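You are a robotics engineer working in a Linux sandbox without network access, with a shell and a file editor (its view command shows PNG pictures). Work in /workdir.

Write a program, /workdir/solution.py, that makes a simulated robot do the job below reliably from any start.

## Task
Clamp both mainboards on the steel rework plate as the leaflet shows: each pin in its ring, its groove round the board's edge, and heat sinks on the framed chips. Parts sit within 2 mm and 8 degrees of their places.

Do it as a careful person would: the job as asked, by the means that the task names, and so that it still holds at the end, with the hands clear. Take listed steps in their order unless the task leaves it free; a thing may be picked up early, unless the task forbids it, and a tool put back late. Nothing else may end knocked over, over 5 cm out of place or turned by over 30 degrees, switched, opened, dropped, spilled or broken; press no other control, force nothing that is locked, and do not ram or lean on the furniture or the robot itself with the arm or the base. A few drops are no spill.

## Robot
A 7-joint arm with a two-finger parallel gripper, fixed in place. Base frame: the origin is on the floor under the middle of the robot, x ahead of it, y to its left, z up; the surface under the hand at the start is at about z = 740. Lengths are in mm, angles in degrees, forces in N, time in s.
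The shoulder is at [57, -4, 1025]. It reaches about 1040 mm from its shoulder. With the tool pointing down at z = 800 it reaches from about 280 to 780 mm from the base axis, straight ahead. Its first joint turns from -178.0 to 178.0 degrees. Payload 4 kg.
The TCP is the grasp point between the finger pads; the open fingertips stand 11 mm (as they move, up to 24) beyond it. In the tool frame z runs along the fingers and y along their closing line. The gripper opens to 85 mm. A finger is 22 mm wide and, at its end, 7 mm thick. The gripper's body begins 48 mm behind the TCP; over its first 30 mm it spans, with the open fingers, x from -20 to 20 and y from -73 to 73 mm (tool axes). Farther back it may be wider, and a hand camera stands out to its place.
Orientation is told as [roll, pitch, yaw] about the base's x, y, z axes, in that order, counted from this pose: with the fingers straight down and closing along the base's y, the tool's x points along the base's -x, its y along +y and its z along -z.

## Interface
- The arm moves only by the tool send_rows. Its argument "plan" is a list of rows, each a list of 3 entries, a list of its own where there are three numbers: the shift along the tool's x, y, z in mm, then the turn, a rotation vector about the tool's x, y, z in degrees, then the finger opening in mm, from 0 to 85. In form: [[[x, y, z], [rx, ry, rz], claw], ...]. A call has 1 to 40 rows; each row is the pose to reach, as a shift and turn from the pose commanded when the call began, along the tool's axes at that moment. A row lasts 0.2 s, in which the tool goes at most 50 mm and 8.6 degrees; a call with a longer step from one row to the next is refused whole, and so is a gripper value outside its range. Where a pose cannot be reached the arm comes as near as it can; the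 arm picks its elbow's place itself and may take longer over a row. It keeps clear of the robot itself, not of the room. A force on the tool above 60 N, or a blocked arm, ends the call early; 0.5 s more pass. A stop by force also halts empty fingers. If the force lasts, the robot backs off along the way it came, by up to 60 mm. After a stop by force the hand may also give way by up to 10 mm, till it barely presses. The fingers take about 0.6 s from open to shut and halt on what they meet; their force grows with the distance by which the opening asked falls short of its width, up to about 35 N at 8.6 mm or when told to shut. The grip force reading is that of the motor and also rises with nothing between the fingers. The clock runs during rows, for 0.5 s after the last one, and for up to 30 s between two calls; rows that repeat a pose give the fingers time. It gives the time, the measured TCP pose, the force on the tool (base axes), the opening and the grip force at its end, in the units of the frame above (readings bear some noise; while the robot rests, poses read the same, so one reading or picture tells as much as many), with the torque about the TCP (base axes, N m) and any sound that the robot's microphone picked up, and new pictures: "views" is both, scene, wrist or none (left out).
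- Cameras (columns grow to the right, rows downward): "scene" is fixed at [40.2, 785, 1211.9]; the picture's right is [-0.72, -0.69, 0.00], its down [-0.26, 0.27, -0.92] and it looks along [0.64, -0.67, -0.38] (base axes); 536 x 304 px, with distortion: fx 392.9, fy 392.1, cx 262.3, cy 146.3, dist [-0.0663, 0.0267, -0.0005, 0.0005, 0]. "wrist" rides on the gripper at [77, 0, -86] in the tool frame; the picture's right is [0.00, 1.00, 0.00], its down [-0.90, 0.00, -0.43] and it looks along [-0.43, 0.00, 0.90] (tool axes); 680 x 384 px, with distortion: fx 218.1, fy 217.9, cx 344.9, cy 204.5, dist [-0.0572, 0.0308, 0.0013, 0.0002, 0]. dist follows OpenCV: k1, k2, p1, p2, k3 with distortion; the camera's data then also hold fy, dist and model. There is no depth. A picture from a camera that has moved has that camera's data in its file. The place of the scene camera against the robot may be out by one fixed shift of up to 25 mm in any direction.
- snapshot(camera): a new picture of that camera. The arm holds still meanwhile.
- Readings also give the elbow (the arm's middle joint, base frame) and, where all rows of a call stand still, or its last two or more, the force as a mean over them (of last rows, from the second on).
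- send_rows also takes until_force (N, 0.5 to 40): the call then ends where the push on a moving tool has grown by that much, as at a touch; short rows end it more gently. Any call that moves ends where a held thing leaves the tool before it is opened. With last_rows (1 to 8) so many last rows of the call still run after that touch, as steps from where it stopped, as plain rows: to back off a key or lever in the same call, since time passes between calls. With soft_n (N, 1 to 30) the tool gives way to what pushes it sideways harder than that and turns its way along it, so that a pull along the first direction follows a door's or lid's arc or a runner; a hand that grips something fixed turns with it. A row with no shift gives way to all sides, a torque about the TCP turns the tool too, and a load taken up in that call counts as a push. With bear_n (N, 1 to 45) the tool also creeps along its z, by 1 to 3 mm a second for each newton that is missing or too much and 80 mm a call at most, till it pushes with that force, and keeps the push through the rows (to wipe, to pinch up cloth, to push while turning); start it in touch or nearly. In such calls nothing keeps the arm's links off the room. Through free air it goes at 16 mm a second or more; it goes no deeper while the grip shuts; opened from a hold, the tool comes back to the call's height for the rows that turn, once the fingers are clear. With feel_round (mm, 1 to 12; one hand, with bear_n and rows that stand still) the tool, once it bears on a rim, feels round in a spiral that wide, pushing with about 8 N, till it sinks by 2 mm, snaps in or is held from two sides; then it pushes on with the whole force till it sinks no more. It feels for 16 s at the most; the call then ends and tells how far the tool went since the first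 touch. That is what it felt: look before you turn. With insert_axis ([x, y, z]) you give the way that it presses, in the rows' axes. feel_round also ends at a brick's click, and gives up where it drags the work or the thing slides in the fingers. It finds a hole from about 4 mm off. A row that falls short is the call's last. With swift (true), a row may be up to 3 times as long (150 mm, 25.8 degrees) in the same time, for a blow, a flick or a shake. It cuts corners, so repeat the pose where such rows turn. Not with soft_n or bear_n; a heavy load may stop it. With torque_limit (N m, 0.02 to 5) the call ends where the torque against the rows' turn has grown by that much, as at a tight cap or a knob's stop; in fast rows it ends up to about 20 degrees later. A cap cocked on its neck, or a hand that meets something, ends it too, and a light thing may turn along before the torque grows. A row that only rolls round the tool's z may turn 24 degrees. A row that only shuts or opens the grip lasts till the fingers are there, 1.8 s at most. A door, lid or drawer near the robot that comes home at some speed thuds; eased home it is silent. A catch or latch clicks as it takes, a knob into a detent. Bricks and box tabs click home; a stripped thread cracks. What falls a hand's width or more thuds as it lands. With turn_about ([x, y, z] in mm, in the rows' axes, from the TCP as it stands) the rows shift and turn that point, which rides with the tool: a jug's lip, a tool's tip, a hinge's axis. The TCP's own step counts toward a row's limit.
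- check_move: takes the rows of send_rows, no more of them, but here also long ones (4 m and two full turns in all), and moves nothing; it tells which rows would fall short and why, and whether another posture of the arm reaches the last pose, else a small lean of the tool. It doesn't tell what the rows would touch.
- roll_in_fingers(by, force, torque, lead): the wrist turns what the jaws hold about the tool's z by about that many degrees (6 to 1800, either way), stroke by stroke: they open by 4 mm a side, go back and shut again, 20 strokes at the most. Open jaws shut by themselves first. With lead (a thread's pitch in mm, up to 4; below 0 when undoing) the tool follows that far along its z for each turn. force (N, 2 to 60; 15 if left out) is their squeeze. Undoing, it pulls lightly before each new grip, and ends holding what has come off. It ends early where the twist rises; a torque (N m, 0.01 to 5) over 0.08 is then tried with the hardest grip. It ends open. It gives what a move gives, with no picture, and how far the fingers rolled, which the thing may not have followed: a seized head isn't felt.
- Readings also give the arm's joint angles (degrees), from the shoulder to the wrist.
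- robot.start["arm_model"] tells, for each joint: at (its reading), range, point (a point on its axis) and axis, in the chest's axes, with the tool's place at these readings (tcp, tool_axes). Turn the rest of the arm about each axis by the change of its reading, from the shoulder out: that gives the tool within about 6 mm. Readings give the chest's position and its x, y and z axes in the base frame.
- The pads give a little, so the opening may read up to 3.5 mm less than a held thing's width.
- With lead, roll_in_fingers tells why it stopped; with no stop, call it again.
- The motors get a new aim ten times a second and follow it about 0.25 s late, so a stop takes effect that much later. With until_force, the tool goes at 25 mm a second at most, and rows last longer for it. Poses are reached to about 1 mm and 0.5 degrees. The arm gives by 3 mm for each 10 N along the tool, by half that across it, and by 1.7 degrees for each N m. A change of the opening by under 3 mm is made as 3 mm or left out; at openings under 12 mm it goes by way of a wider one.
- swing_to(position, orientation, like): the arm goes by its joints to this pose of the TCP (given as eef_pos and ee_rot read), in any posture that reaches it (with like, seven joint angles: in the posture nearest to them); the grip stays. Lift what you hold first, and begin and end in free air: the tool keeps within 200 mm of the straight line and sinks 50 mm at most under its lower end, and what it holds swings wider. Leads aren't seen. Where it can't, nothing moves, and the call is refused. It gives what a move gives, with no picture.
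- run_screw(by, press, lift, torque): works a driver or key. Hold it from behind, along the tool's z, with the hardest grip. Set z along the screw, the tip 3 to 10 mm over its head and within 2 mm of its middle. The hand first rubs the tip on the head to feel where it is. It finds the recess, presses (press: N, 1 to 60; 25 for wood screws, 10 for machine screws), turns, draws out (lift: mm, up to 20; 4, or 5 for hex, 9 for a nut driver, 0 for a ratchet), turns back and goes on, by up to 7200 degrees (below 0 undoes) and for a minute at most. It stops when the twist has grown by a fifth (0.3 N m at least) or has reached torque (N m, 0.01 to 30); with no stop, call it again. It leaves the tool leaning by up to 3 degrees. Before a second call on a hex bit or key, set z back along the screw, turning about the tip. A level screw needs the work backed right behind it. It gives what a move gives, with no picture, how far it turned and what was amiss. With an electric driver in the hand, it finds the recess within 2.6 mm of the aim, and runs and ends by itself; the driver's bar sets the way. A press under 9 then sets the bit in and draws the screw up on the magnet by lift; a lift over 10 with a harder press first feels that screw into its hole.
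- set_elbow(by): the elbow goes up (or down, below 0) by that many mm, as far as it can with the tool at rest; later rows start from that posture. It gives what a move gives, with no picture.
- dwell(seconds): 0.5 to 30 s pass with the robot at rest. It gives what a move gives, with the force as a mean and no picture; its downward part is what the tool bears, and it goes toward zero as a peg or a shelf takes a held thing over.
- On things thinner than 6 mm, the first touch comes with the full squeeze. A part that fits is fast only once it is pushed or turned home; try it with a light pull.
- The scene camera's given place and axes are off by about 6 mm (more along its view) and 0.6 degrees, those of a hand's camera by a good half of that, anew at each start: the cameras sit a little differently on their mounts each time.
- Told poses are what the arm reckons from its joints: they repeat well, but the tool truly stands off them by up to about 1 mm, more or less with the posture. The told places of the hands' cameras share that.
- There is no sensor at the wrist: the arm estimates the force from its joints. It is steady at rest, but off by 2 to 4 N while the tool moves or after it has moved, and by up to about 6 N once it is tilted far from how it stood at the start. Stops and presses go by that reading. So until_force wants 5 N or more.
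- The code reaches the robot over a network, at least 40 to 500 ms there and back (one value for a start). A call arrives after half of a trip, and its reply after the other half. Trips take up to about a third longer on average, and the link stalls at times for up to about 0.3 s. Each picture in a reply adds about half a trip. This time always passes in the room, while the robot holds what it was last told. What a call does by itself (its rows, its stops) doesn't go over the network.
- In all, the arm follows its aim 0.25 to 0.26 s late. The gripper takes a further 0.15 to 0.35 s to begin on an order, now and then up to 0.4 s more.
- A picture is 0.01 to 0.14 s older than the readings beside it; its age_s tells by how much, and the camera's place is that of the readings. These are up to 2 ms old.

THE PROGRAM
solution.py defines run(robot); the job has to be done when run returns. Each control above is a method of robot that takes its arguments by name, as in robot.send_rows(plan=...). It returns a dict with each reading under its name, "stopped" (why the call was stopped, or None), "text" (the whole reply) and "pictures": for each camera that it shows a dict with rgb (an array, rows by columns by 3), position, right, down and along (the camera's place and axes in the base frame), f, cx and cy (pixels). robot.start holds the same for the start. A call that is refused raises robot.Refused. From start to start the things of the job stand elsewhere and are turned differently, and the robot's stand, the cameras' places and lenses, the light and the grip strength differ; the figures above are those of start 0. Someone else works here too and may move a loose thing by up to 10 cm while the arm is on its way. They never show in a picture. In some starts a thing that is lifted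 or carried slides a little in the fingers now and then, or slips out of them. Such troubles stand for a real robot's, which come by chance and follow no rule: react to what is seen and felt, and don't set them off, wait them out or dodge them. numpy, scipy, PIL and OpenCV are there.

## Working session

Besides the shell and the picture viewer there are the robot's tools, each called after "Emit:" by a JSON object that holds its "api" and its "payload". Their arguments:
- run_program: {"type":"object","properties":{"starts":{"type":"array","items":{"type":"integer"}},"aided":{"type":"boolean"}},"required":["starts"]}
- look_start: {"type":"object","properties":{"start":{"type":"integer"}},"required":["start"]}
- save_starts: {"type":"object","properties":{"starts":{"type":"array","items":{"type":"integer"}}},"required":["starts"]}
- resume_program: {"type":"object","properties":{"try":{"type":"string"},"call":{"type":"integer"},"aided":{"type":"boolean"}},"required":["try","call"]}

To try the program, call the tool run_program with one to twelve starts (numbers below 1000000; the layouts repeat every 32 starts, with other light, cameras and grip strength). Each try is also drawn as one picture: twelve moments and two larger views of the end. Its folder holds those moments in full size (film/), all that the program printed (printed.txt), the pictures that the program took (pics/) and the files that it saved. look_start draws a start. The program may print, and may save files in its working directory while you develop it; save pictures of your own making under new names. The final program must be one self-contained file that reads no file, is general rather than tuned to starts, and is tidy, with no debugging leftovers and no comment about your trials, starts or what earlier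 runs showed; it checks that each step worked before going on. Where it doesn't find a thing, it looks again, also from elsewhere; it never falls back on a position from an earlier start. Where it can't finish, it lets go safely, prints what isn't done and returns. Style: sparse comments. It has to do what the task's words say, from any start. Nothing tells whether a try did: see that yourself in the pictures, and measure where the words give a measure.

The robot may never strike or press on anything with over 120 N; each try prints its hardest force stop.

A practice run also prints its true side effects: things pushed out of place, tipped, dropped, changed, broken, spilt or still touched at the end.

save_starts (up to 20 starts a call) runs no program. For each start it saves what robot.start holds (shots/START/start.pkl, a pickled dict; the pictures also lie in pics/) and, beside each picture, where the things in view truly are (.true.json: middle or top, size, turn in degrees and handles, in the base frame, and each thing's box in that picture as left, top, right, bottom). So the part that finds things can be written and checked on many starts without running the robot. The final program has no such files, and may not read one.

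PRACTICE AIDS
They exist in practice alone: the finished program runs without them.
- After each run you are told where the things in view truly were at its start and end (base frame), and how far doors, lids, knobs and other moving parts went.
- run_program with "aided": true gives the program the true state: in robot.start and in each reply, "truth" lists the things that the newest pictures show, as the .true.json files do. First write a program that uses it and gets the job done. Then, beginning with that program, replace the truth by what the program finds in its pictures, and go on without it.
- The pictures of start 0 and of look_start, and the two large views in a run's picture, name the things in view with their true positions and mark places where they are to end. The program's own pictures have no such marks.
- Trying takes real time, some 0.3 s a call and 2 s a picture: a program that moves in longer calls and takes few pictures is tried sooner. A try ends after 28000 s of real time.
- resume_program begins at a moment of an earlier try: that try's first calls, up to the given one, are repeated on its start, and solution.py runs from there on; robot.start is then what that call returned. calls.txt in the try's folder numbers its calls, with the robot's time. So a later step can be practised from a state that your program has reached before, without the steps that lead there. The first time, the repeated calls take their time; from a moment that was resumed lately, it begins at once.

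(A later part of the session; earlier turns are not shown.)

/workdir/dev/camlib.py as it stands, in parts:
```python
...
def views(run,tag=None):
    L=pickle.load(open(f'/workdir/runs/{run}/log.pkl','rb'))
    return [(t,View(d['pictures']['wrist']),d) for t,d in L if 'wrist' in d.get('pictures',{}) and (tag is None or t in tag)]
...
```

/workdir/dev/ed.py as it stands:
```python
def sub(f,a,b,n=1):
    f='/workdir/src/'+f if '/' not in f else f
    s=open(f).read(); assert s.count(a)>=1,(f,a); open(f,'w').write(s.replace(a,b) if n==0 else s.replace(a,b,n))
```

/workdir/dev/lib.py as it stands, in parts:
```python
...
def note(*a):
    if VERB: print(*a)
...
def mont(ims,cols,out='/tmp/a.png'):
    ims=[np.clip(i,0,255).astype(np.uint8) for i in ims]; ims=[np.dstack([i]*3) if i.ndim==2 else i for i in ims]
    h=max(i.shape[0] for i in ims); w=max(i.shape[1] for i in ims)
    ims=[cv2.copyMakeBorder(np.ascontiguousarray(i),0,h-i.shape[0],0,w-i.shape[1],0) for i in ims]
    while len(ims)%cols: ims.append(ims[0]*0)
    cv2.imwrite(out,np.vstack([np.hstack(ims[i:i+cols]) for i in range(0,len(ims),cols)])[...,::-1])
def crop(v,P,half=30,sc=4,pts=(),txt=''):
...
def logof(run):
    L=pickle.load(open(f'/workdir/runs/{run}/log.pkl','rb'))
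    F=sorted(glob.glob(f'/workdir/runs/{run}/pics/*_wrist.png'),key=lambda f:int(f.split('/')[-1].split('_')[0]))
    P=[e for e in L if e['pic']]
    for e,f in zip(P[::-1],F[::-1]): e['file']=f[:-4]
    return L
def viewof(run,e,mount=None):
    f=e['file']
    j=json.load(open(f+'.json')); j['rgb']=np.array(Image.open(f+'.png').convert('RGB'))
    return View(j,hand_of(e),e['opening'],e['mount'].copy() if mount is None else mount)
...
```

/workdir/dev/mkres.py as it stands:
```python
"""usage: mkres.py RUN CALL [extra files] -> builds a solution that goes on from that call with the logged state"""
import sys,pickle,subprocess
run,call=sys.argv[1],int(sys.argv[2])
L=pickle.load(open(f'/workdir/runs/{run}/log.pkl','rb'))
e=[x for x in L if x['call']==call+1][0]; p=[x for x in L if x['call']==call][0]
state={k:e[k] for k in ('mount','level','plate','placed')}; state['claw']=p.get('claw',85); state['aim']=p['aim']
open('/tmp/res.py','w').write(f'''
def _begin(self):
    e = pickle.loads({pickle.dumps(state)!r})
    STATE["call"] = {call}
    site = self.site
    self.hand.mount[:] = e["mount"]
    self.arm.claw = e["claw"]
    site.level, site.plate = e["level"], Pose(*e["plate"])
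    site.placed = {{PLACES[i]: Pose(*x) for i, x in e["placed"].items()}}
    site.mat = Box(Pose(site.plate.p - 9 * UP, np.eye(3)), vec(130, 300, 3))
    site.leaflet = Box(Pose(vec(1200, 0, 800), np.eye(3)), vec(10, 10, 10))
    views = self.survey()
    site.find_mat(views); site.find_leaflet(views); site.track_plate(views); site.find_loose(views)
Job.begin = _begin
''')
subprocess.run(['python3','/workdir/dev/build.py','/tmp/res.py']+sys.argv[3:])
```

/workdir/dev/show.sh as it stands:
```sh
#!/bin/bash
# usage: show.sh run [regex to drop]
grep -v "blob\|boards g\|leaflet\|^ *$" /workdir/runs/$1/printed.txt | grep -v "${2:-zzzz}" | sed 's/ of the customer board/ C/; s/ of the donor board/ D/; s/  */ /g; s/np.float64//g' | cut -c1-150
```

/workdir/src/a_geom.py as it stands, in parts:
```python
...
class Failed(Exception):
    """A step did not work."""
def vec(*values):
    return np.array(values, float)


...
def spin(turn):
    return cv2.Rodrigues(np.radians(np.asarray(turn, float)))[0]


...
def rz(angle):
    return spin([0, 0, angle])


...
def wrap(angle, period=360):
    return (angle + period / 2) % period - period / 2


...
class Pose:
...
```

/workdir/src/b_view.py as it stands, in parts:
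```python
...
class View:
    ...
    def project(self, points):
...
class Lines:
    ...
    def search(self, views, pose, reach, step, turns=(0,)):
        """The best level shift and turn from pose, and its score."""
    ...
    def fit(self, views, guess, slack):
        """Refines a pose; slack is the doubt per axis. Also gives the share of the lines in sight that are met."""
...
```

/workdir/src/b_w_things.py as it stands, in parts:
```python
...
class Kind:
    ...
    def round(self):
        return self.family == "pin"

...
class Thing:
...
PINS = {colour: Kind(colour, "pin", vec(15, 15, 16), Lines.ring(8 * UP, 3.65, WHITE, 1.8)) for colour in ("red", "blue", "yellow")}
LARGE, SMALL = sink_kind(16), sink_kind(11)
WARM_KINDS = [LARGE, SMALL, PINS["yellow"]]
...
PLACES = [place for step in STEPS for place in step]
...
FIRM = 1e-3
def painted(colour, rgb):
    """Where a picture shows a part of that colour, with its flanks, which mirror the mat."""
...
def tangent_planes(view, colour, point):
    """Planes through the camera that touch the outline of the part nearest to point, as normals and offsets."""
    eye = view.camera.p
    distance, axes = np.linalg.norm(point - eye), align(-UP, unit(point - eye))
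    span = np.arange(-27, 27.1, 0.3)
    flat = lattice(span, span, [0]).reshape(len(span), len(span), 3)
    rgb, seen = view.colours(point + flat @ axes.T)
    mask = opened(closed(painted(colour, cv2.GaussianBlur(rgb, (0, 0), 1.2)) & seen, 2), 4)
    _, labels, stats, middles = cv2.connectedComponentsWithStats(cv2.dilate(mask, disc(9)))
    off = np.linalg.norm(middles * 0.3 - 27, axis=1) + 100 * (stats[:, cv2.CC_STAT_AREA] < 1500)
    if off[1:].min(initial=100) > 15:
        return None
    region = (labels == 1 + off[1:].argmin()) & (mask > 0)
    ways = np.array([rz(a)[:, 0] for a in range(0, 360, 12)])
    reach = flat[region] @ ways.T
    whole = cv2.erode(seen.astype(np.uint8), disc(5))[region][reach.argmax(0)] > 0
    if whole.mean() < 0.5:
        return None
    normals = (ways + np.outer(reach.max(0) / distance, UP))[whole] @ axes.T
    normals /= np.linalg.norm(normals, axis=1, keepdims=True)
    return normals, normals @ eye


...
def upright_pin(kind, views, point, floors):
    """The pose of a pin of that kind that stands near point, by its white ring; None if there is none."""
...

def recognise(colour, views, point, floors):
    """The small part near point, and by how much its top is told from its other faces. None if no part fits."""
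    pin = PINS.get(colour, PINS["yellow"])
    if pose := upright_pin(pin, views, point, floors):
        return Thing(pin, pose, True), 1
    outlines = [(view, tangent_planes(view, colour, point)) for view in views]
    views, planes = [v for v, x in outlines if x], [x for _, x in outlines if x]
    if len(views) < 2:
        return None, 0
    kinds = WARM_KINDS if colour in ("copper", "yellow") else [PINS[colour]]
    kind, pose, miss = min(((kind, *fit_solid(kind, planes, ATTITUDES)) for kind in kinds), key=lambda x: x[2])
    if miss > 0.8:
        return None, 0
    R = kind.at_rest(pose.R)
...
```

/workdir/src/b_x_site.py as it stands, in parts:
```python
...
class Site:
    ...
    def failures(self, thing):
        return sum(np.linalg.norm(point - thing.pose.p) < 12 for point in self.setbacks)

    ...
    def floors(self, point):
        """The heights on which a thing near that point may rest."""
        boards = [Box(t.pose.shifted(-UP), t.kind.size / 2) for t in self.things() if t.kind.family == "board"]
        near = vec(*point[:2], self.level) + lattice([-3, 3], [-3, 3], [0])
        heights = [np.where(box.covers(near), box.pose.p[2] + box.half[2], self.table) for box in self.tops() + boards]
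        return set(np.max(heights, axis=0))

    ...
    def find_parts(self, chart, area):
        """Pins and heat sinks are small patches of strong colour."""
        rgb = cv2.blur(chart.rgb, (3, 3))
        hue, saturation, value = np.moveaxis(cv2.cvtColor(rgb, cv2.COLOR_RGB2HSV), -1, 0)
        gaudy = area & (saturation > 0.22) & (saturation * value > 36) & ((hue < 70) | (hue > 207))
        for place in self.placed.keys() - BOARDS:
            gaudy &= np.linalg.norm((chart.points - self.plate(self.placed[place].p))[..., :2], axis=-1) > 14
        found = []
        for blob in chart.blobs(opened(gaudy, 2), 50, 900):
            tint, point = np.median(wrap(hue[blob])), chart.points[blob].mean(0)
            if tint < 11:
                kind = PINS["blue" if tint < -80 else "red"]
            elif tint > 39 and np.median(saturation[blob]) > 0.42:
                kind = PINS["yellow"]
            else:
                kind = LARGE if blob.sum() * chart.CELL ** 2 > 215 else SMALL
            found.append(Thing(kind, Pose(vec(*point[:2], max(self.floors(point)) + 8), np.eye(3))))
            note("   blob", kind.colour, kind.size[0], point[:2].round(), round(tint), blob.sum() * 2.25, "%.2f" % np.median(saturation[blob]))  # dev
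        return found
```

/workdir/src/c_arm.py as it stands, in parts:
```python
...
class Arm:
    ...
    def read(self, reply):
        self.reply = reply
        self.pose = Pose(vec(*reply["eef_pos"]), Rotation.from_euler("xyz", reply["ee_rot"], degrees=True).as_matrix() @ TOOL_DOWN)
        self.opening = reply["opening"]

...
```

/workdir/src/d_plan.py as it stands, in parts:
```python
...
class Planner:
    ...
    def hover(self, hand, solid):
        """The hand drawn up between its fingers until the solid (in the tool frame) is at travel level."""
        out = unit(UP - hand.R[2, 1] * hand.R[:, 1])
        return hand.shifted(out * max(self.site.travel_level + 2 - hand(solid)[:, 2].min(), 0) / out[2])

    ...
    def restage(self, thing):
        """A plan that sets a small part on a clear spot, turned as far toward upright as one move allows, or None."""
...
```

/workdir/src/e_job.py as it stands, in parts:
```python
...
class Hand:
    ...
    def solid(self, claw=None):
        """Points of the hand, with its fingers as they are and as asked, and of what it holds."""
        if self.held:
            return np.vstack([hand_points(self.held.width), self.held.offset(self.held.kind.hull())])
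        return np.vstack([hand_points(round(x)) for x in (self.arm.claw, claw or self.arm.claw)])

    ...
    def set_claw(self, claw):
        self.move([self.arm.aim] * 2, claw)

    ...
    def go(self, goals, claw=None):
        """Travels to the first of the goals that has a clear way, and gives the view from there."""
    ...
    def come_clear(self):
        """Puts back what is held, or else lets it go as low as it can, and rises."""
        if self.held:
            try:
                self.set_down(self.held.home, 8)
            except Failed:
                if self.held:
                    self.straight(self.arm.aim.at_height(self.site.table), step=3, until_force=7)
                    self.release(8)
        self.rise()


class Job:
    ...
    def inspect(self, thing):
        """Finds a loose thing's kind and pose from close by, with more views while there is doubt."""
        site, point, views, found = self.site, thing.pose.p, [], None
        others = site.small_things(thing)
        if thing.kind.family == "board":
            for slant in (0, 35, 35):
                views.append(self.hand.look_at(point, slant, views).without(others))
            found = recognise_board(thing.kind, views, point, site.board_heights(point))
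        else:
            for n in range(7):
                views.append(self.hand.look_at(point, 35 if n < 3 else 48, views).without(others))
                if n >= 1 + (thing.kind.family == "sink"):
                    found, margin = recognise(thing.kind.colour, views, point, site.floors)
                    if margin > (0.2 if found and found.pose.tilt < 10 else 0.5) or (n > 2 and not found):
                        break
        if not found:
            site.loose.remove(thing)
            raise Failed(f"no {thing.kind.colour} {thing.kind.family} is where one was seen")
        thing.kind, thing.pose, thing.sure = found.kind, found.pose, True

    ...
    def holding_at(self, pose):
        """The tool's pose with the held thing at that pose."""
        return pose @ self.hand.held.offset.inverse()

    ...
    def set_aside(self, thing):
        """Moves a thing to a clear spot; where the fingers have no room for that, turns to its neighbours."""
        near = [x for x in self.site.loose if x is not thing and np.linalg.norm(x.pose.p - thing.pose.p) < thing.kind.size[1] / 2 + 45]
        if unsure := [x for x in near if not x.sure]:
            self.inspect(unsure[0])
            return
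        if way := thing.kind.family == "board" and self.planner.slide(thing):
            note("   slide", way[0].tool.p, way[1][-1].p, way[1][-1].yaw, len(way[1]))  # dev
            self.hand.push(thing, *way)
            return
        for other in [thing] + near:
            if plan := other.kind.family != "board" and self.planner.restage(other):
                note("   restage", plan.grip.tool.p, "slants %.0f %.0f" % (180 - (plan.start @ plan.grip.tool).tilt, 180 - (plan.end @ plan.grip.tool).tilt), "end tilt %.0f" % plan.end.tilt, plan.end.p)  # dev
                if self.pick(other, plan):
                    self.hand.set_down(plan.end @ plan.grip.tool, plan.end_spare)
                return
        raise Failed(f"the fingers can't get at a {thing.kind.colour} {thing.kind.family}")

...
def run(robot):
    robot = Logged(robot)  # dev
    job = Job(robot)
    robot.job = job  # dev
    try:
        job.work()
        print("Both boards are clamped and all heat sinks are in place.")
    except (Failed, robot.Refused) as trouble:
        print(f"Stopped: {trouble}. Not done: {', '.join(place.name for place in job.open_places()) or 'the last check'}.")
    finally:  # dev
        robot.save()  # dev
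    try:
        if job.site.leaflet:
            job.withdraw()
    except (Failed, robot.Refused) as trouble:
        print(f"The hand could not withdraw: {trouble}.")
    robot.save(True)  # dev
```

```bash
cd /workdir && cat > /tmp/v.py <<'E'
exec(open('dev/lib.py').read())
run='031_start28'
L=logof(run)
ims=[]
for e in L:
    if e['pic'] and e['call'] in (226,227,228,230,231,242):
        v=viewof(run,e); ims.append(crop(v,[676,229,752],70,3,txt=str(e['call'])))
mont(ims,3)
e=[e for e in L if e['call']==228][0]
for t in e.get('truth',[]): print(t['name'],t['centre'],t.get('yaw'),t.get('tilt'))
print(e['plate'])
E
python3 /tmp/v.py
```

```text
customer mainboard [578.0, 158.0, 758.0] -89.0 0
donor mainboard [677.0, 229.0, 753.0] -49.0 12
steel rework plate [579.0, 102.0, 753.0] -90.0 0
red clamp pin [630.0, -82.0, 754.0] -126.0 0
red clamp pin [677.0, 105.0, 754.0] 178.0 0
blue clamp pin [468.0, -207.0, 754.0] 132.0 0
blue clamp pin [692.0, -205.0, 754.0] -69.0 0
yellow clamp pin [630.0, -141.0, 754.0] 17.0 0
red clamp pin [519.0, -89.0, 754.0] -44.0 0
red clamp pin [674.0, 34.0, 754.0] -26.0 0
blue clamp pin [702.0, -24.0, 754.0] 160.0 0
blue clamp pin [488.0, -135.0, 754.0] -107.0 0
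large heat sink [696.0, 198.0, 751.0] -33.0 0
small heat sink [354.0, 132.0, 745.0] 169.0 0
large heat sink [637.0, 449.0, 749.0] -111.0 28
small heat sink [526.0, 397.0, 751.0] 22.0 0
(array([577.88, 103.74, 751.97]), array([[ 0.01,  1.  ,  0.  ],
       [-1.  ,  0.01,  0.  ],
       [ 0.  ,  0.  ,  1.  ]]))
```

View /tmp/a.png

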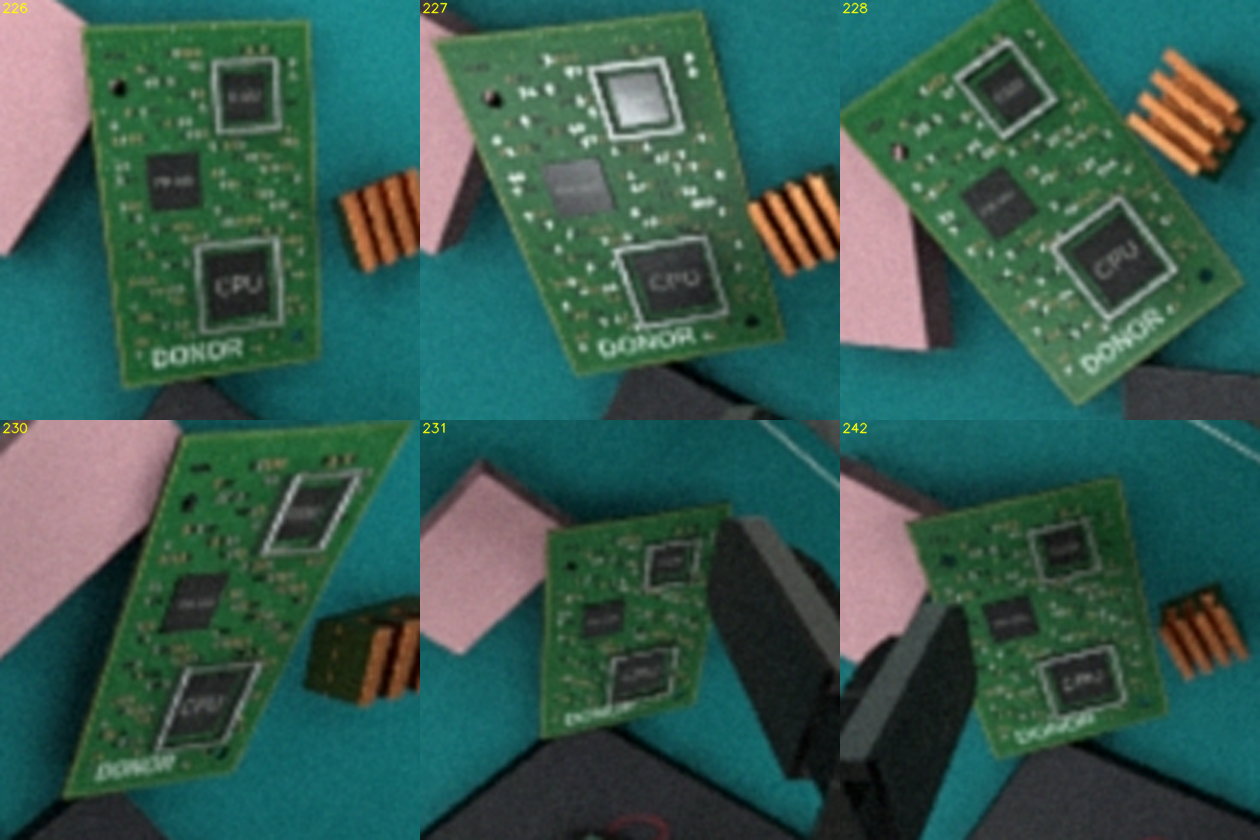

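```bash
cd /workdir && grep -h "blob red" runs/0[123]*/printed.txt | awk '{print $NF}' | sort | uniq -c | tr '\n' ' '; echo; grep -h "blob red" runs/031*/printed.txt | head -12;  grep -h "blob copper" runs/0[123]*/printed.txt | awk '{print $NF}' | sort | uniq -c | tr '\n' ' '; echo; grep -h "blob blue" runs/0[123]*/printed.txt | awk '{print $NF}' | sort | uniq -c | tr '\n' ' '; ls dev; ls shots | wc -l
```

```text
     63 0.22      34 0.23       4 0.35       8 0.36       2 0.37       9 0.38       2 0.39      14 0.40      15 0.41       7 0.42      13 0.43      11 0.44      12 0.45      12 0.46       7 0.47      22 0.48      23 0.49      25 0.50      25 0.51      19 0.52      11 0.53      17 0.54      17 0.55      11 0.56       9 0.57       5 0.58       2 0.59       1 0.60       1 0.61       1 0.63       2 0.71 
[38 113]    blob red 15.0 [668. 274.] -6 425.25 0.22
[38 113]    blob red 15.0 [676. 107.] -6 189.0 0.54
[38 113]    blob red 15.0 [629. -81.] -4 184.5 0.50
[38 113]    blob red 15.0 [673.  37.] -6 182.25 0.39
[38 113]    blob red 15.0 [519. -88.] -4 166.5 0.50
[57 180]    blob red 15.0 [671. 276.] -6 267.75 0.22
[57 180]    blob red 15.0 [676. 107.] -5 202.5 0.52
[57 180]    blob red 15.0 [629. -82.] -4 189.0 0.50
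[57 180]    blob red 15.0 [673.  36.] -6 186.75 0.42
[57 180]    blob red 15.0 [519. -89.] -4 173.25 0.51
[89 287]    blob red 15.0 [677. 276.] -6 225.0 0.22
[89 287]    blob red 15.0 [676. 106.] -4 198.0 0.54
      2 0.30       2 0.36       6 0.37       8 0.38       4 0.39       3 0.40       4 0.41       5 0.42      10 0.43       8 0.44       7 0.45       5 0.46      11 0.47      15 0.48      13 0.49      16 0.50      11 0.51      18 0.52      22 0.53      30 0.54      23 0.55      12 0.56      17 0.57      10 0.58      15 0.59      25 0.60      40 0.61      34 0.62      22 0.63       5 0.64       4 0.65 
      1 0.36       1 0.40       1 0.41       2 0.42       2 0.43       3 0.44       3 0.45       1 0.46       3 0.47       4 0.48       3 0.49       1 0.50       6 0.51       9 0.52       8 0.53      10 0.54      10 0.55       2 0.56       5 0.58       6 0.59      11 0.60      14 0.61       8 0.62      19 0.63      18 0.64      23 0.65      16 0.66      31 0.67      21 0.68      15 0.69      18 0.70       7 0.71       5 0.72       2 0.73       1 0.74       1 0.75       2 0.77       1 0.83 ba.py
ba2.py
base.py
build.py
cal.pkl
camlib.py
devhead.py
e1.py
e2.py
e3.py
e4.py
e5.py
ed.py
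fine.py
fix16.npy
lib.py
mkres.py
show.sh
span.sh
t_aud.py
t_ba3.py
t_ba4.py
t_grips.py
t_outline.py
t_own.py
t_push.py
t_rec.py
t_red.py
t_scale.py
t_sinkg.py
t_site.py
t_truth.py
t_up.py
view.py
x1.py
x2.py
x3.py
x4.py
x_drop.py
x_frame.py
32
```

```bash
cd /workdir && cat > /tmp/e.py <<'E'
exec(open('dev/ed.py').read())
sub('b_x_site.py','''        gaudy = area & (saturation > 0.22) & (saturation * value > 36) & ((hue < 70) | (hue > 207))
''','''        pink = (abs(wrap(hue + 8)) < 18) & (saturation < 0.29)
        gaudy = area & (saturation > 0.22) & (saturation * value > 36) & ((hue < 70) | (hue > 207)) & ~pink
''')
sub('b_w_things.py','''def recognise(colour, views, point, floors):
    """The small part near point, and by how much its top is told from its other faces. None if no part fits."""
    pin = PINS.get(colour, PINS["yellow"])
    if pose := upright_pin(pin, views, point, floors):
        return Thing(pin, pose, True), 1
''','''def upright_sink(views, point, floors):
    """A heat sink that stands near point, by its fins, for backgrounds that hide its outline. None if there is none."""
    found = []
    for kind, floor in itertools.product((LARGE, SMALL), floors(point)):
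        guess = kind.top.search(views[:3], Pose(vec(*point[:2], floor + 5.5), np.eye(3)), 8, 0.8, range(0, 180, 6))[0]
        found.append((kind, *kind.top.fit(views, guess, [1, 1, 1, FIRM, FIRM, 3])))
    kind, pose, share = max(found, key=lambda x: x[2])
    note("   upright sink", [(k.size[0], p.p, round(p.yaw), round(s, 2)) for k, p, s in found])  # dev
    return Thing(kind, pose, True) if share > 0.55 else None


def recognise(colour, views, point, floors):
    """The small part near point, and by how much its top is told from its other faces. None if no part fits."""
    pin = PINS.get(colour, PINS["yellow"])
    if pose := upright_pin(pin, views, point, floors):
        return Thing(pin, pose, True), 1
''')
E
python3 /tmp/e.py; cat > /tmp/v.py <<'E'
exec(open('dev/lib.py').read())
run='031_start28'
L=logof(run)
V=[viewof(run,e) for e in L if e['pic'] and e['call'] in (240,241,242,243)]
t=time.time()
print(upright_sink(V,vec(698,196,754),lambda p:{746,752}), time.time()-t)
print(upright_sink(V,vec(676,229,754),lambda p:{746,752}), time.time()-t)
ims=[]
for v in V:
    c=crop(v,[696,198,752],40,4); ims.append(c)
for v in V:
    u=np.round(v.project(vec(696,198,752))).astype(int)
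    m=painted('copper',cv2.GaussianBlur(v.rgb*v.gain,(0,0),0.7))
    ims.append(cv2.resize((m[u[1]-40:u[1]+40,u[0]-40:u[0]+40]*255).astype(np.uint8),None,fx=4,fy=4,interpolation=0))
mont(ims,4)
E
python3 /tmp/v.py
```

```text
   upright sink [(np.float64(16.0), array([698.5 , 201.51, 755.98]), 147, np.float64(0.3)), (np.float64(16.0), array([695.32, 198.9 , 751.07]), 147, np.float64(0.6)), (np.float64(11.0), array([694.69, 199.45, 757.81]), 147, np.float64(0.2)), (np.float64(11.0), array([692.1 , 198.19, 751.29]), 148, np.float64(0.37))]
Thing(kind=Kind(colour='copper', family='sink', size=array([16., 16., 11.]), top=Lines(points=array([[-7.  , -5.6 ,  5.5 ],
       [-7.  , -2.8 ,  5.5 ],
       [-7.  ,  0.  ,  5.5 ],
       [-7.  ,  2.8 ,  5.5 ],
       [-7.  ,  5.6 ,  5.5 ],
       [-2.33, -5.6 ,  5.5 ],
       [-2.33, -2.8 ,  5.5 ],
       [-2.33,  0.  ,  5.5 ],
       [-2.33,  2.8 ,  5.5 ],
       [-2.33,  5.6 ,  5.5 ],
       [ 2.33, -5.6 ,  5.5 ],
       [ 2.33, -2.8 ,  5.5 ],
       [ 2.33,  0.  ,  5.5 ],
       [ 2.33,  2.8 ,  5.5 ],
       [ 2.33,  5.6 ,  5.5 ],
       [ 7.  , -5.6 ,  5.5 ],
       [ 7.  , -2.8 ,  5.5 ],
       [ 7.  ,  0.  ,  5.5 ],
       [ 7.  ,  2.8 ,  5.5 ],
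       [ 7.  ,  5.6 ,  5.5 ],
       [-7.25, -8.  ,  5.5 ],
       [-2.58, -8.  ,  5.5 ],
       [ 2.08, -8.  ,  5.5 ],
       [ 6.75, -8.  ,  5.5 ],
       [-6.75, -8.  ,  5.5 ],
       [-2.08, -8.  ,  5.5 ],
       [ 2.58, -8.  ,  5.5 ],
       [ 7.25, -8.  ,  5.5 ],
       [-8.  , -5.6 ,  5.5 ],
       [-8.  , -2.8 ,  5.5 ],
       [-8.  ,  0.  ,  5.5 ],
       [-8.  ,  2.8 ,  5.5 ],
       [-8.  ,  5.6 ,  5.5 ],
       [-7.25,  8.  ,  5.5 ],
       [-2.58,  8.  ,  5.5 ],
       [ 2.08,  8.  ,  5.5 ],
       [ 6.75,  8.  ,  5.5 ],
       [-6.75,  8.  ,  5.5 ],
       [-2.08,  8.  ,  5.5 ],
       [ 2.58,  8.  ,  5.5 ],
       [ 7.25,  8.  ,  5.5 ],
       [ 8.  , -5.6 ,  5.5 ],
       [ 8.  , -2.8 ,  5.5 ],
       [ 8.  ,  0.  ,  5.5 ],
       [ 8.  ,  2.8 ,  5.5 ],
       [ 8.  ,  5.6 ,  5.5 ]]), across=array([[ 1.,  0.,  0.],
       [ 1.,  0.,  0.],
       [ 1.,  0.,  0.],
       [ 1.,  0.,  0.],
       [ 1.,  0.,  0.],
       [ 1.,  0.,  0.],
       [ 1.,  0.,  0.],
       [ 1.,  0.,  0.],
       [ 1.,  0.,  0.],
       [ 1.,  0.,  0.],
       [ 1.,  0.,  0.],
       [ 1.,  0.,  0.],
       [ 1.,  0.,  0.],
       [ 1.,  0.,  0.],
       [ 1.,  0.,  0.],
       [ 1.,  0.,  0.],
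       [ 1.,  0.,  0.],
       [ 1.,  0.,  0.],
       [ 1.,  0.,  0.],
       [ 1.,  0.,  0.],
       [ 0.,  1.,  0.],
       [ 0.,  1.,  0.],
       [ 0.,  1.,  0.],
       [ 0.,  1.,  0.],
       [ 0.,  1.,  0.],
       [ 0.,  1.,  0.],
       [ 0.,  1.,  0.],
       [ 0.,  1.,  0.],
       [ 1.,  0.,  0.],
       [ 1.,  0.,  0.],
       [ 1.,  0.,  0.],
       [ 1.,  0.,  0.],
       [ 1.,  0.,  0.],
       [ 0., -1.,  0.],
       [ 0., -1.,  0.],
       [ 0., -1.,  0.],
       [ 0., -1.,  0.],
       [ 0., -1.,  0.],
       [ 0., -1.,  0.],
       [ 0., -1.,  0.],
       [ 0., -1.,  0.],
       [-1.,  0.,  0.],
       [-1.,  0.,  0.],
       [-1.,  0.,  0.],
       [-1.,  0.,  0.],
       [-1.,  0.,  0.]]), layer=array([4, 4, 4, 4, 4, 4, 4, 4, 4, 4, 4, 4, 4, 4, 4, 4, 4, 4, 4, 4, 2, 2, 2, 2, 2, 2, 2, 2, 2, 2, 2, 2, 2, 2, 2, 2, 2, 2, 2, 2, 2, 2, 2, 2, 2, 2]), gap=array([2.33, 2.33, 2.33, 2.33, 2.33, 2.33, 2.33, 2.33, 2.33, 2.33, 2.33, 2.33, 2.33, 2.33, 2.33, 2.33, 2.33, 2.33, 2.33, 2.33, 0.9 , 0.9 , 0.9 , 0.9 , 0.9 , 0.9 , 0.9 , 0.9 , 0.9 , 0.9 , 0.9 , 0.9 ,
       0.9 , 0.9 , 0.9 , 0.9 , 0.9 , 0.9 , 0.9 , 0.9 , 0.9 , 0.9 , 0.9 , 0.9 , 0.9 , 0.9 ]), edge=array([False, False, False, False, False, False, False, False, False, False, False, False, False, False, False, False, False, False, False, False,  True,  True,  True,  True,  True,  True,  True,
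        True,  True,  True,  True,  True,  True,  True,  True,  True,  True,  True,  True,  True,  True,  True,  True,  True,  True,  True]))), pose=Pose(p=array([695.32, 198.9 , 751.07]), R=array([[-0.84, -0.55,  0.  ],
       [ 0.55, -0.84, -0.  ],
       [ 0.  , -0.  ,  1.  ]])), sure=True) 1.7006080150604248
   upright sink [(np.float64(16.0), array([677.77, 222.43, 757.54]), 41, np.float64(0.14)), (np.float64(16.0), array([676.58, 227.55, 751.2 ]), 165, np.float64(0.11)), (np.float64(11.0), array([682.49, 233.14, 757.18]), 50, np.float64(0.12)), (np.float64(11.0), array([681.63, 223.96, 751.54]), 65, np.float64(0.17))]
None 3.410567045211792
```

View /tmp/a.png

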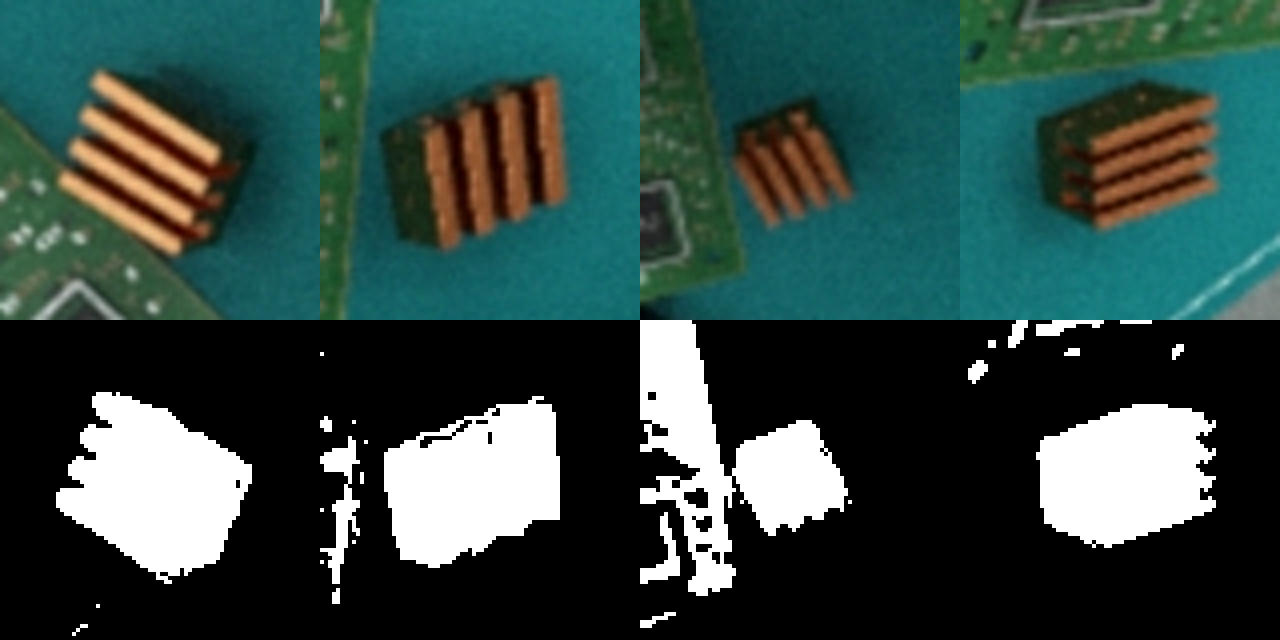

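```bash
cd /workdir && cat > /tmp/e.py <<'E'
exec(open('dev/ed.py').read())
sub('b_w_things.py','''    if whole.mean() < 0.5:
''','''    if whole.mean() < 0.5 or np.ptp(reach, axis=0).max() > 29:
''')
sub('e_job.py','''                        break
        if not found:
            site.loose.remove(thing)
''','''                        break
            if not found and thing.kind in WARM_KINDS:
                found = upright_sink(views, point, site.floors)
        if not found:
            site.loose.remove(thing)
            site.setbacks.append(point)
''')
sub('e_job.py','''        if unsure := [x for x in near if not x.sure]:
''','''        if unsure := [x for x in near if not x.sure and self.site.failures(x) < 2]:
''')
sub('e_job.py','''            if plan := other.kind.family != "board" and self.planner.restage(other):''','''            if plan := other.sure and other.kind.family != "board" and self.planner.restage(other):''')
sub('e_job.py','''        except Failed:
            self.site.setbacks.append(thing.pose.p)
            raise
''','''        except Failed:
            if thing.sure:
                self.site.setbacks.append(thing.pose.p)
            raise
''')
sub('e_job.py','''    except (Failed, robot.Refused) as trouble:
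        print(f"Stopped''','''    except Exception as trouble:
        import traceback; traceback.print_exc(file=__import__("sys").stdout)  # dev
        print(f"Stopped''')
sub('e_job.py','''    except (Failed, robot.Refused) as trouble:
        print(f"The hand''','''    except Exception as trouble:
        print(f"The hand''')
E
python3 /tmp/e.py
cat > dev/x_drop2.py <<'E'
DROPS = {11: [([50, 5], 0), ([-45, 5], 0)], 12: [([62, -12], 25)], 13: [([45, 22], 35)], 14: [([60, 8], 40), ([0, 0], 30)]}
_seat = Job.seat
def seat(self, place, plan):
    todo = DROPS.get(PLACES.index(place))
    if todo:
        hand = self.hand
        xy, tilt = todo.pop(0)
        p = self.site.plate([*xy, 0])
        hand.go([self.planner.hover(self.holding_at(Pose(p, spin([0, tilt, 0]) @ rz(a) @ self.site.plate.R)), hand.solid()) for a in (30, 120, 210, 300)])
        width, hand.held = hand.held.width, None
        hand.set_claw(width + 6)
        self.site.setbacks.clear()
        raise Failed("test drop")
    _seat(self, place, plan)
Job.seat = seat
E
python3 dev/mkres.py 016_start27 198 dev/x_drop2.py
```

```text
1788 lines
```

Emit:
{"api": "resume_program", "payload": {"try": "016_start27", "call": 198, "aided": true}}

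```text
start 27: the program ran to its end; ended at 1522 s after 516 calls; force stops 0; side effects: none; picture: runs/032_start27/film.png
truly, at the start (base frame, mm): customer mainboard middle [665.0, 285.0, 756.0], turned -90.0 degrees; donor mainboard middle [665.0, 380.0, 756.0], turned -90.0 degrees; steel rework plate middle [575.0, 115.0, 753.0], turned -90.0 degrees; red clamp pin middle [715.0, 47.0, 754.0], turned 3.0 degrees; red clamp pin middle [687.0, 95.0, 754.0], turned -136.0 degrees; blue clamp pin middle [429.0, 86.0, 748.0], turned 28.0 degrees; blue clamp pin middle [717.0, -162.0, 754.0], turned 99.0 degrees; yellow clamp pin middle [658.0, -140.0, 754.0], turned -81.0 degrees; red clamp pin middle [482.0, 39.0, 754.0], turned -171.0 degrees; red clamp pin middle [643.0, -20.0, 754.0], turned 111.0 degrees; blue clamp pin middle [698.0, 169.0, 754.0], turned -179.0 degrees; blue clamp pin middle [532.0, -220.0, 754.0], turned 29.0 degrees; large heat sink middle [579.0, 303.0, 751.0], turned -52.0 degrees; small heat sink middle [479.0, 102.0, 751.0], turned 10.0 degrees; large heat sink middle [716.0, 461.0, 749.0], turned -84.0 degrees; small heat sink middle [407.0, 161.0, 745.0], turned 31.0 degrees
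truly, at the end (base frame, mm): customer mainboard middle [576.0, 172.0, 758.0], turned -90.0 degrees; donor mainboard middle [576.0, 60.0, 758.0], turned -90.0 degrees; steel rework plate middle [576.0, 115.0, 753.0], turned -90.0 degrees; red clamp pin middle [536.0, 65.0, 760.0], turned 4.0 degrees; red clamp pin middle [615.0, 177.0, 760.0], turned -75.0 degrees; blue clamp pin middle [560.0, 143.0, 760.0], turned 28.0 degrees; blue clamp pin middle [582.0, 32.0, 760.0], turned -157.0 degrees; yellow clamp pin middle [591.0, 144.0, 760.0], turned -65.0 degrees; red clamp pin middle [536.0, 167.0, 760.0], turned -172.0 degrees; red clamp pin middle [615.0, 54.0, 760.0], turned 111.0 degrees; blue clamp pin middle [577.0, 199.0, 760.0], turned -179.0 degrees; blue clamp pin middle [578.0, 88.0, 760.0], turned 60.0 degrees; large heat sink middle [583.0, -67.0, 751.0], turned -80.0 degrees; small heat sink middle [559.0, 57.0, 763.0], turned -24.0 degrees; large heat sink middle [591.0, 178.0, 763.0], turned -90.0 degrees; small heat sink middle [556.0, 164.0, 763.0], turned -90.0 degrees
```

```bash
cd /workdir && dev/show.sh 032_start27 "feel\|gauge\|plate moved\|held share\|audit\|in sight\|upright yellow\|short\|gripped\|plan " | cut -c1-200 | head -120
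```

```text
[202 406] == large heat sink C copper 16.0 [579.47 303.62 753.87] False
[205 414] recognise copper 16.0 [580.17 302.85 751.37] up [0. 0. 1.] miss 0.16/0.19 margin 3.76 views 3
[205 414] == large heat sink C copper 16.0 [580.17 302.85 751.37] True
Looking again: test drop.
[215 437] == large heat sink C copper 16.0 [717.37 458.91 747.87] False
[218 447] recognise copper 16.0 [717.48 461.04 747.97] up [-0.05 0.55 0.83] miss 0.27/0.91 margin 1.20 views 3
[218 447] == large heat sink C copper 16.0 [717.48 461.04 747.97] True
[218 447] restage [18.08 0. 11.06] slants 41 50 end tilt 25 [538. 308. 754.24]
[229 475] == large heat sink C copper 16.0 [538.43 307.7 753.36] False
[232 481] recognise copper 16.0 [539.98 303.97 751.37] up [0. 0. 1.] miss 0.19/0.20 margin 3.80 views 3
[232 481] == large heat sink C copper 16.0 [539.98 303.97 751.37] True
Looking again: test drop.
[242 504] == large heat sink C copper 11.0 [581.07 160.06 766.27] False
[245 511] recognise copper 16.0 [581.35 160.26 763.77] up [ 0. -0. 1.] miss 0.37/0.44 margin 3.84 views 3
[245 511] == large heat sink C copper 16.0 [581.35 160.26 763.77] True
[259 541] == small heat sink C copper 11.0 [479.91 102.77 753.87] False
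[262 546] recognise copper 11.0 [479.58 102.1 751.37] up [ 0. -0. 1.] miss 0.15/0.21 margin 1.80 views 3
[262 546] == small heat sink C copper 11.0 [479.58 102.1 751.37] True
Looking again: test drop.
[272 570] == small heat sink C copper 11.0 [560.58 62.15 766.27] False
[276 581] upright sink [((16.0), array([561.97, 58.38, 763.58]), 166, (0.14)), ((11.0), array([559.21, 56.21, 762.82]), 157, (0.59))]
[276 581] == small heat sink C copper 11.0 [559.21 56.21 762.82] True
[281 593] upright sink [((16.0), array([560.5 , 53.21, 763.53]), 157, (0.19)), ((11.0), array([559.17, 56.63, 763.11]), 156, (0.54))]
Looking again: no copper sink is where one was seen.
[285 603] == small heat sink C copper 11.0 [578.48 69.09 766.27] False
[289 614] upright sink [((16.0), array([580.54, 67.62, 763.08]), 121, (0.78)), ((11.0), array([577.45, 68.43, 763.46]), 123, (0.39))]
[289 614] == small heat sink C copper 11.0 [410.03 164.9 747.87] False
[292 622] recognise copper 11.0 [407.55 161.04 745.37] up [-0. 0. 1.] miss 0.21/0.25 margin 1.81 views 3
[292 622] == small heat sink C copper 11.0 [407.55 161.04 745.37] True
[306 653] == large heat sink D copper 11.0 [562.01 63.36 766.27] False
[310 663] upright sink [((16.0), array([559.14, 62.92, 763.59]), 67, (0.18)), ((11.0), array([559.16, 56.56, 763.29]), 156, (0.55))]
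Looking again: no copper sink is where one was seen.
[314 674] == large heat sink D copper 11.0 [581.71 70.22 766.27] False
[318 685] upright sink [((16.0), array([580.86, 67.69, 763.31]), 121, (0.79)), ((11.0), array([577.55, 68.5 , 763.42]), 122, (0.39))]
[318 685] == large heat sink D copper 16.0 [580.86 67.69 763.31] True
[318 685] restage [ 0. 1.02 26.98] slants 15 15 end tilt 0 [583. -67. 751.37]
[323 709] upright sink [((16.0), array([580.72, 67.56, 763.27]), 122, (0.67)), ((11.0), array([579.8 , 64.26, 763.35]), 121, (0.3))]
[335 732] == large heat sink D copper 16.0 [582.2 -66.55 751.21] False
[338 737] recognise copper 16.0 [582.17 -66.39 751.37] up [-0. 0. 1.] miss 0.14/0.20 margin 3.96 views 3
[338 737] == large heat sink D copper 16.0 [582.17 -66.39 751.37] True
[338 737] restage [-0. 0. 20.32] slants 0 0 end tilt 0 [583. -67. 751.37]
[349 758] == large heat sink D copper 16.0 [583.23 -66.6 751.07] False
[352 765] recognise copper 16.0 [583.77 -66.57 751.37] up [ 0. -0. 1.] miss 0.17/0.23 margin 3.78 views 3
[352 765] == large heat sink D copper 16.0 [583.77 -66.57 751.37] True
[352 765] restage [-0. 0. 20.32] slants 0 0 end tilt 0 [583. -67. 751.37]
[363 787] == large heat sink D copper 16.0 [582.97 -66.91 751.37] False
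[366 794] recognise copper 16.0 [583.8 -67.31 751.37] up [ 0. -0. 1.] miss 0.16/0.17 margin 3.87 views 3
[366 794] == large heat sink D copper 16.0 [583.8 -67.31 751.37] True
[366 794] restage [-0. 0. 20.32] slants 0 0 end tilt 0 [583. -67. 751.37]
[377 816] == large heat sink D copper 16.0 [582.62 -66.96 751.27] False
[380 823] recognise copper 16.0 [583.56 -66.77 751.37] up [-0. -0. 1.] miss 0.17/0.20 margin 3.81 views 3
[380 823] == large heat sink D copper 16.0 [583.56 -66.77 751.37] True
[380 823] restage [-0. 0. 20.32] slants 0 0 end tilt 0 [583. -67. 751.37]
[391 845] == large heat sink D copper 16.0 [583.19 -66.81 751.37] False
[394 852] recognise copper 16.0 [583.95 -66.57 751.37] up [0. 0. 1.] miss 0.17/0.18 margin 3.93 views 3
[394 852] == large heat sink D copper 16.0 [583.95 -66.57 751.37] True
[394 852] restage [-0. 0. 20.32] slants 0 0 end tilt 0 [583. -67. 751.37]
[405 873] == large heat sink D copper 16.0 [583.25 -67.77 751.48] False
[408 880] recognise copper 16.0 [583.87 -67.42 751.37] up [-0. 0. 1.] miss 0.16/0.21 margin 3.80 views 3
[408 880] == large heat sink D copper 16.0 [583.87 -67.42 751.37] True
[408 880] restage [-0. 0. 20.32] slants 0 0 end tilt 0 [583. -67. 751.37]
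[419 902] == large heat sink D copper 16.0 [583.14 -66.44 751.37] False
[422 910] recognise copper 16.0 [583.86 -66.4 751.37] up [0. 0. 1.] miss 0.15/0.19 margin 3.76 views 3
[422 910] == large heat sink D copper 16.0 [583.86 -66.4 751.37] True
[422 910] restage [-0. 0. 20.32] slants 0 0 end tilt 0 [583. -67. 751.37]
[433 932] == large heat sink D copper 16.0 [582.86 -66.89 751.38] False
[436 939] recognise copper 16.0 [583.74 -66.8 751.37] up [-0. 0. 1.] miss 0.24/0.29 margin 3.85 views 3
[436 939] == large heat sink D copper 16.0 [583.74 -66.8 751.37] True
[436 939] restage [-0. 0. 20.32] slants 0 0 end tilt 0 [583. -67. 751.37]
[447 961] == large heat sink D copper 16.0 [582.69 -67.25 751.08] False
[450 968] recognise copper 16.0 [583.49 -66.85 751.37] up [ 0. -0. 1.] miss 0.16/0.21 margin 3.68 views 3
[450 968] == large heat sink D copper 16.0 [583.49 -66.85 751.37] True
[450 968] restage [-0. 0. 20.32] slants 0 0 end tilt 0 [583. -67. 751.37]
[461 990] == large heat sink D copper 16.0 [582.96 -67.94 751.47] False
[464 998] recognise copper 16.0 [583.62 -67.31 751.37] up [0. 0. 1.] miss 0.17/0.20 margin 3.80 views 3
[464 998] == large heat sink D copper 16.0 [583.62 -67.31 751.37] True
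[464 998] restage [-0. 0. 20.32] slants 0 0 end tilt 0 [583. -67. 751.37]
[475 1020] == large heat sink D copper 16.0 [582.68 -66.8 751.27] False
[478 1027] recognise copper 16.0 [583.68 -67.13 751.37] up [ 0. -0. 1.] miss 0.23/0.26 margin 3.84 views 3
[478 1027] == large heat sink D copper 16.0 [583.68 -67.13 751.37] True
[478 1027] restage [-0. 0. 20.32] slants 0 0 end tilt 0 [583. -67. 751.37]
[489 1049] == large heat sink D copper 16.0 [582.88 -67.07 751.47] False
[492 1056] recognise copper 16.0 [583.33 -66.51 751.37] up [ 0. -0. 1.] miss 0.17/0.21 margin 3.89 views 3
[492 1056] == large heat sink D copper 16.0 [583.33 -66.51 751.37] True
[492 1056] restage [-0. 0. 20.32] slants 0 0 end tilt 0 [583. -67. 751.37]
[503 1079] == large heat sink D copper 16.0 [582.82 -66.73 750.97] False
[506 1086] recognise copper 16.0 [583.72 -67.34 751.37] up [0. 0. 1.] miss 0.17/0.19 margin 3.90 views 3
[506 1086] == large heat sink D copper 16.0 [583.72 -67.34 751.37] True
[506 1086] restage [-0. 0. 20.32] slants 0 0 end tilt 0 [583. -67. 751.37]
[517 1108] == large heat sink D copper 16.0 [583.29 -67.68 751.17] False
[520 1115] recognise copper 16.0 [584. -67.19 751.37] up [-0. -0. 1.] miss 0.15/0.20 margin 3.81 views 3
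[520 1115] == large heat sink D copper 16.0 [584. -67.19 751.37] True
[520 1115] restage [-0. 0. 20.32] slants 0 0 end tilt 0 [583. -67. 751.37]
[531 1137] == large heat sink D copper 16.0 [583.09 -66.94 751.17] False
[534 1145] recognise copper 16.0 [583.82 -66.81 751.37] up [-0. 0. 1.] miss 0.17/0.21 margin 3.77 views 3
[534 1145] == large heat sink D copper 16.0 [583.82 -66.81 751.37] True
[534 1145] restage [-0. 0. 20.32] slants 0 0 end tilt 0 [583. -67. 751.37]
[545 1167] == large heat sink D copper 16.0 [582.99 -67.26 751.48] False
[548 1174] recognise copper 16.0 [584.02 -67.9 751.37] up [-0. -0. 1.] miss 0.18/0.21 margin 3.86 views 3
[548 1174] == large heat sink D copper 16.0 [584.02 -67.9 751.37] True
[548 1174] restage [-0. 0. 20.32] slants 0 0 end tilt 0 [583. -67. 751.37]
[559 1195] == large heat sink D copper 16.0 [582.96 -67.38 751.37] False
[562 1202] recognise copper 16.0 [583.94 -67.27 751.37] up [-0. -0. 1.] miss 0.20/0.23 margin 3.86 views 3
[562 1202] == large heat sink D copper 16.0 [583.94 -67.27 751.37] True
[562 1202] restage [-0. 0. 20.32] slants 0 0 end tilt 0 [583. -67. 751.37]
[573 1224] == large heat sink D copper 16.0 [582.9 -66.69 751.17] False
[576 1231] recognise copper 16.0 [583.54 -66.34 751.37] up [-0. 0. 1.] miss 0.16/0.22 margin 3.77 views 3
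[576 1231] == large heat sink D copper 16.0 [583.54 -66.34 751.37] True
[576 1231] restage [-0. 0. 20.32] slants 0 0 end tilt 0 [583. -67. 751.37]
[587 1254] == large heat sink D copper 16.0 [583.31 -66.33 751.37] False
[590 1261] recognise copper 16.0 [583.79 -66.59 751.37] up [-0. -0. 1.] miss 0.18/0.24 margin 3.93 views 3
[590 1261] == large heat sink D copper 16.0 [583.79 -66.59 751.37] True
[590 1261] restage [-0. 0. 20.32] slants 0 0 end tilt 0 [583. -67. 751.37]
[601 1283] == large heat sink D copper 16.0 [583.26 -66.91 751.08] False
[604 1290] recognise copper 16.0 [584.28 -67.07 751.37] up [0. 0. 1.] miss 0.16/0.19 margin 3.89 views 3
[604 1290] == large heat sink D copper 16.0 [584.28 -67.07 751.37] True
[604 1290] restage [-0. 0. 20.32] slants 0 0 end tilt 0 [583. -67. 751.37]
[615 1313] == large heat sink D copper 16.0 [583.2 -67.42 751.58] False
[618 1320] recognise copper 16.0 [584.34 -67.17 751.37] up [-0. 0. 1.] miss 0.18/0.21 margin 3.67 views 3
[618 1320] == large heat sink D copper 16.0 [584.34 -67.17 751.37] True
```

```bash
cd /workdir && cat > /tmp/v.py <<'E'
exec(open('dev/lib.py').read())
run='032_start27'
L=logof(run)
V=[viewof(run,e) for e in L if e['pic'] and e['call'] in (273,274,275,276,278,279,280,281)]
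ims=[]
P=vec(570,62,762)
for v in V:
    c=crop(v,P,40,4); ims.append(c)
ms=[]
for v in V:
    u=np.round(v.project(P)).astype(int)
    m=painted('copper',cv2.GaussianBlur(v.rgb*v.gain,(0,0),0.7))
    m=np.pad(m,40)[u[1]:u[1]+80,u[0]:u[0]+80]
    ms.append(cv2.resize((m*255).astype(np.uint8),None,fx=4,fy=4,interpolation=0))
mont(ims[:4]+ms[:4]+ims[4:]+ms[4:],4)
E
python3 /tmp/v.py
```

```text
(no output)
```

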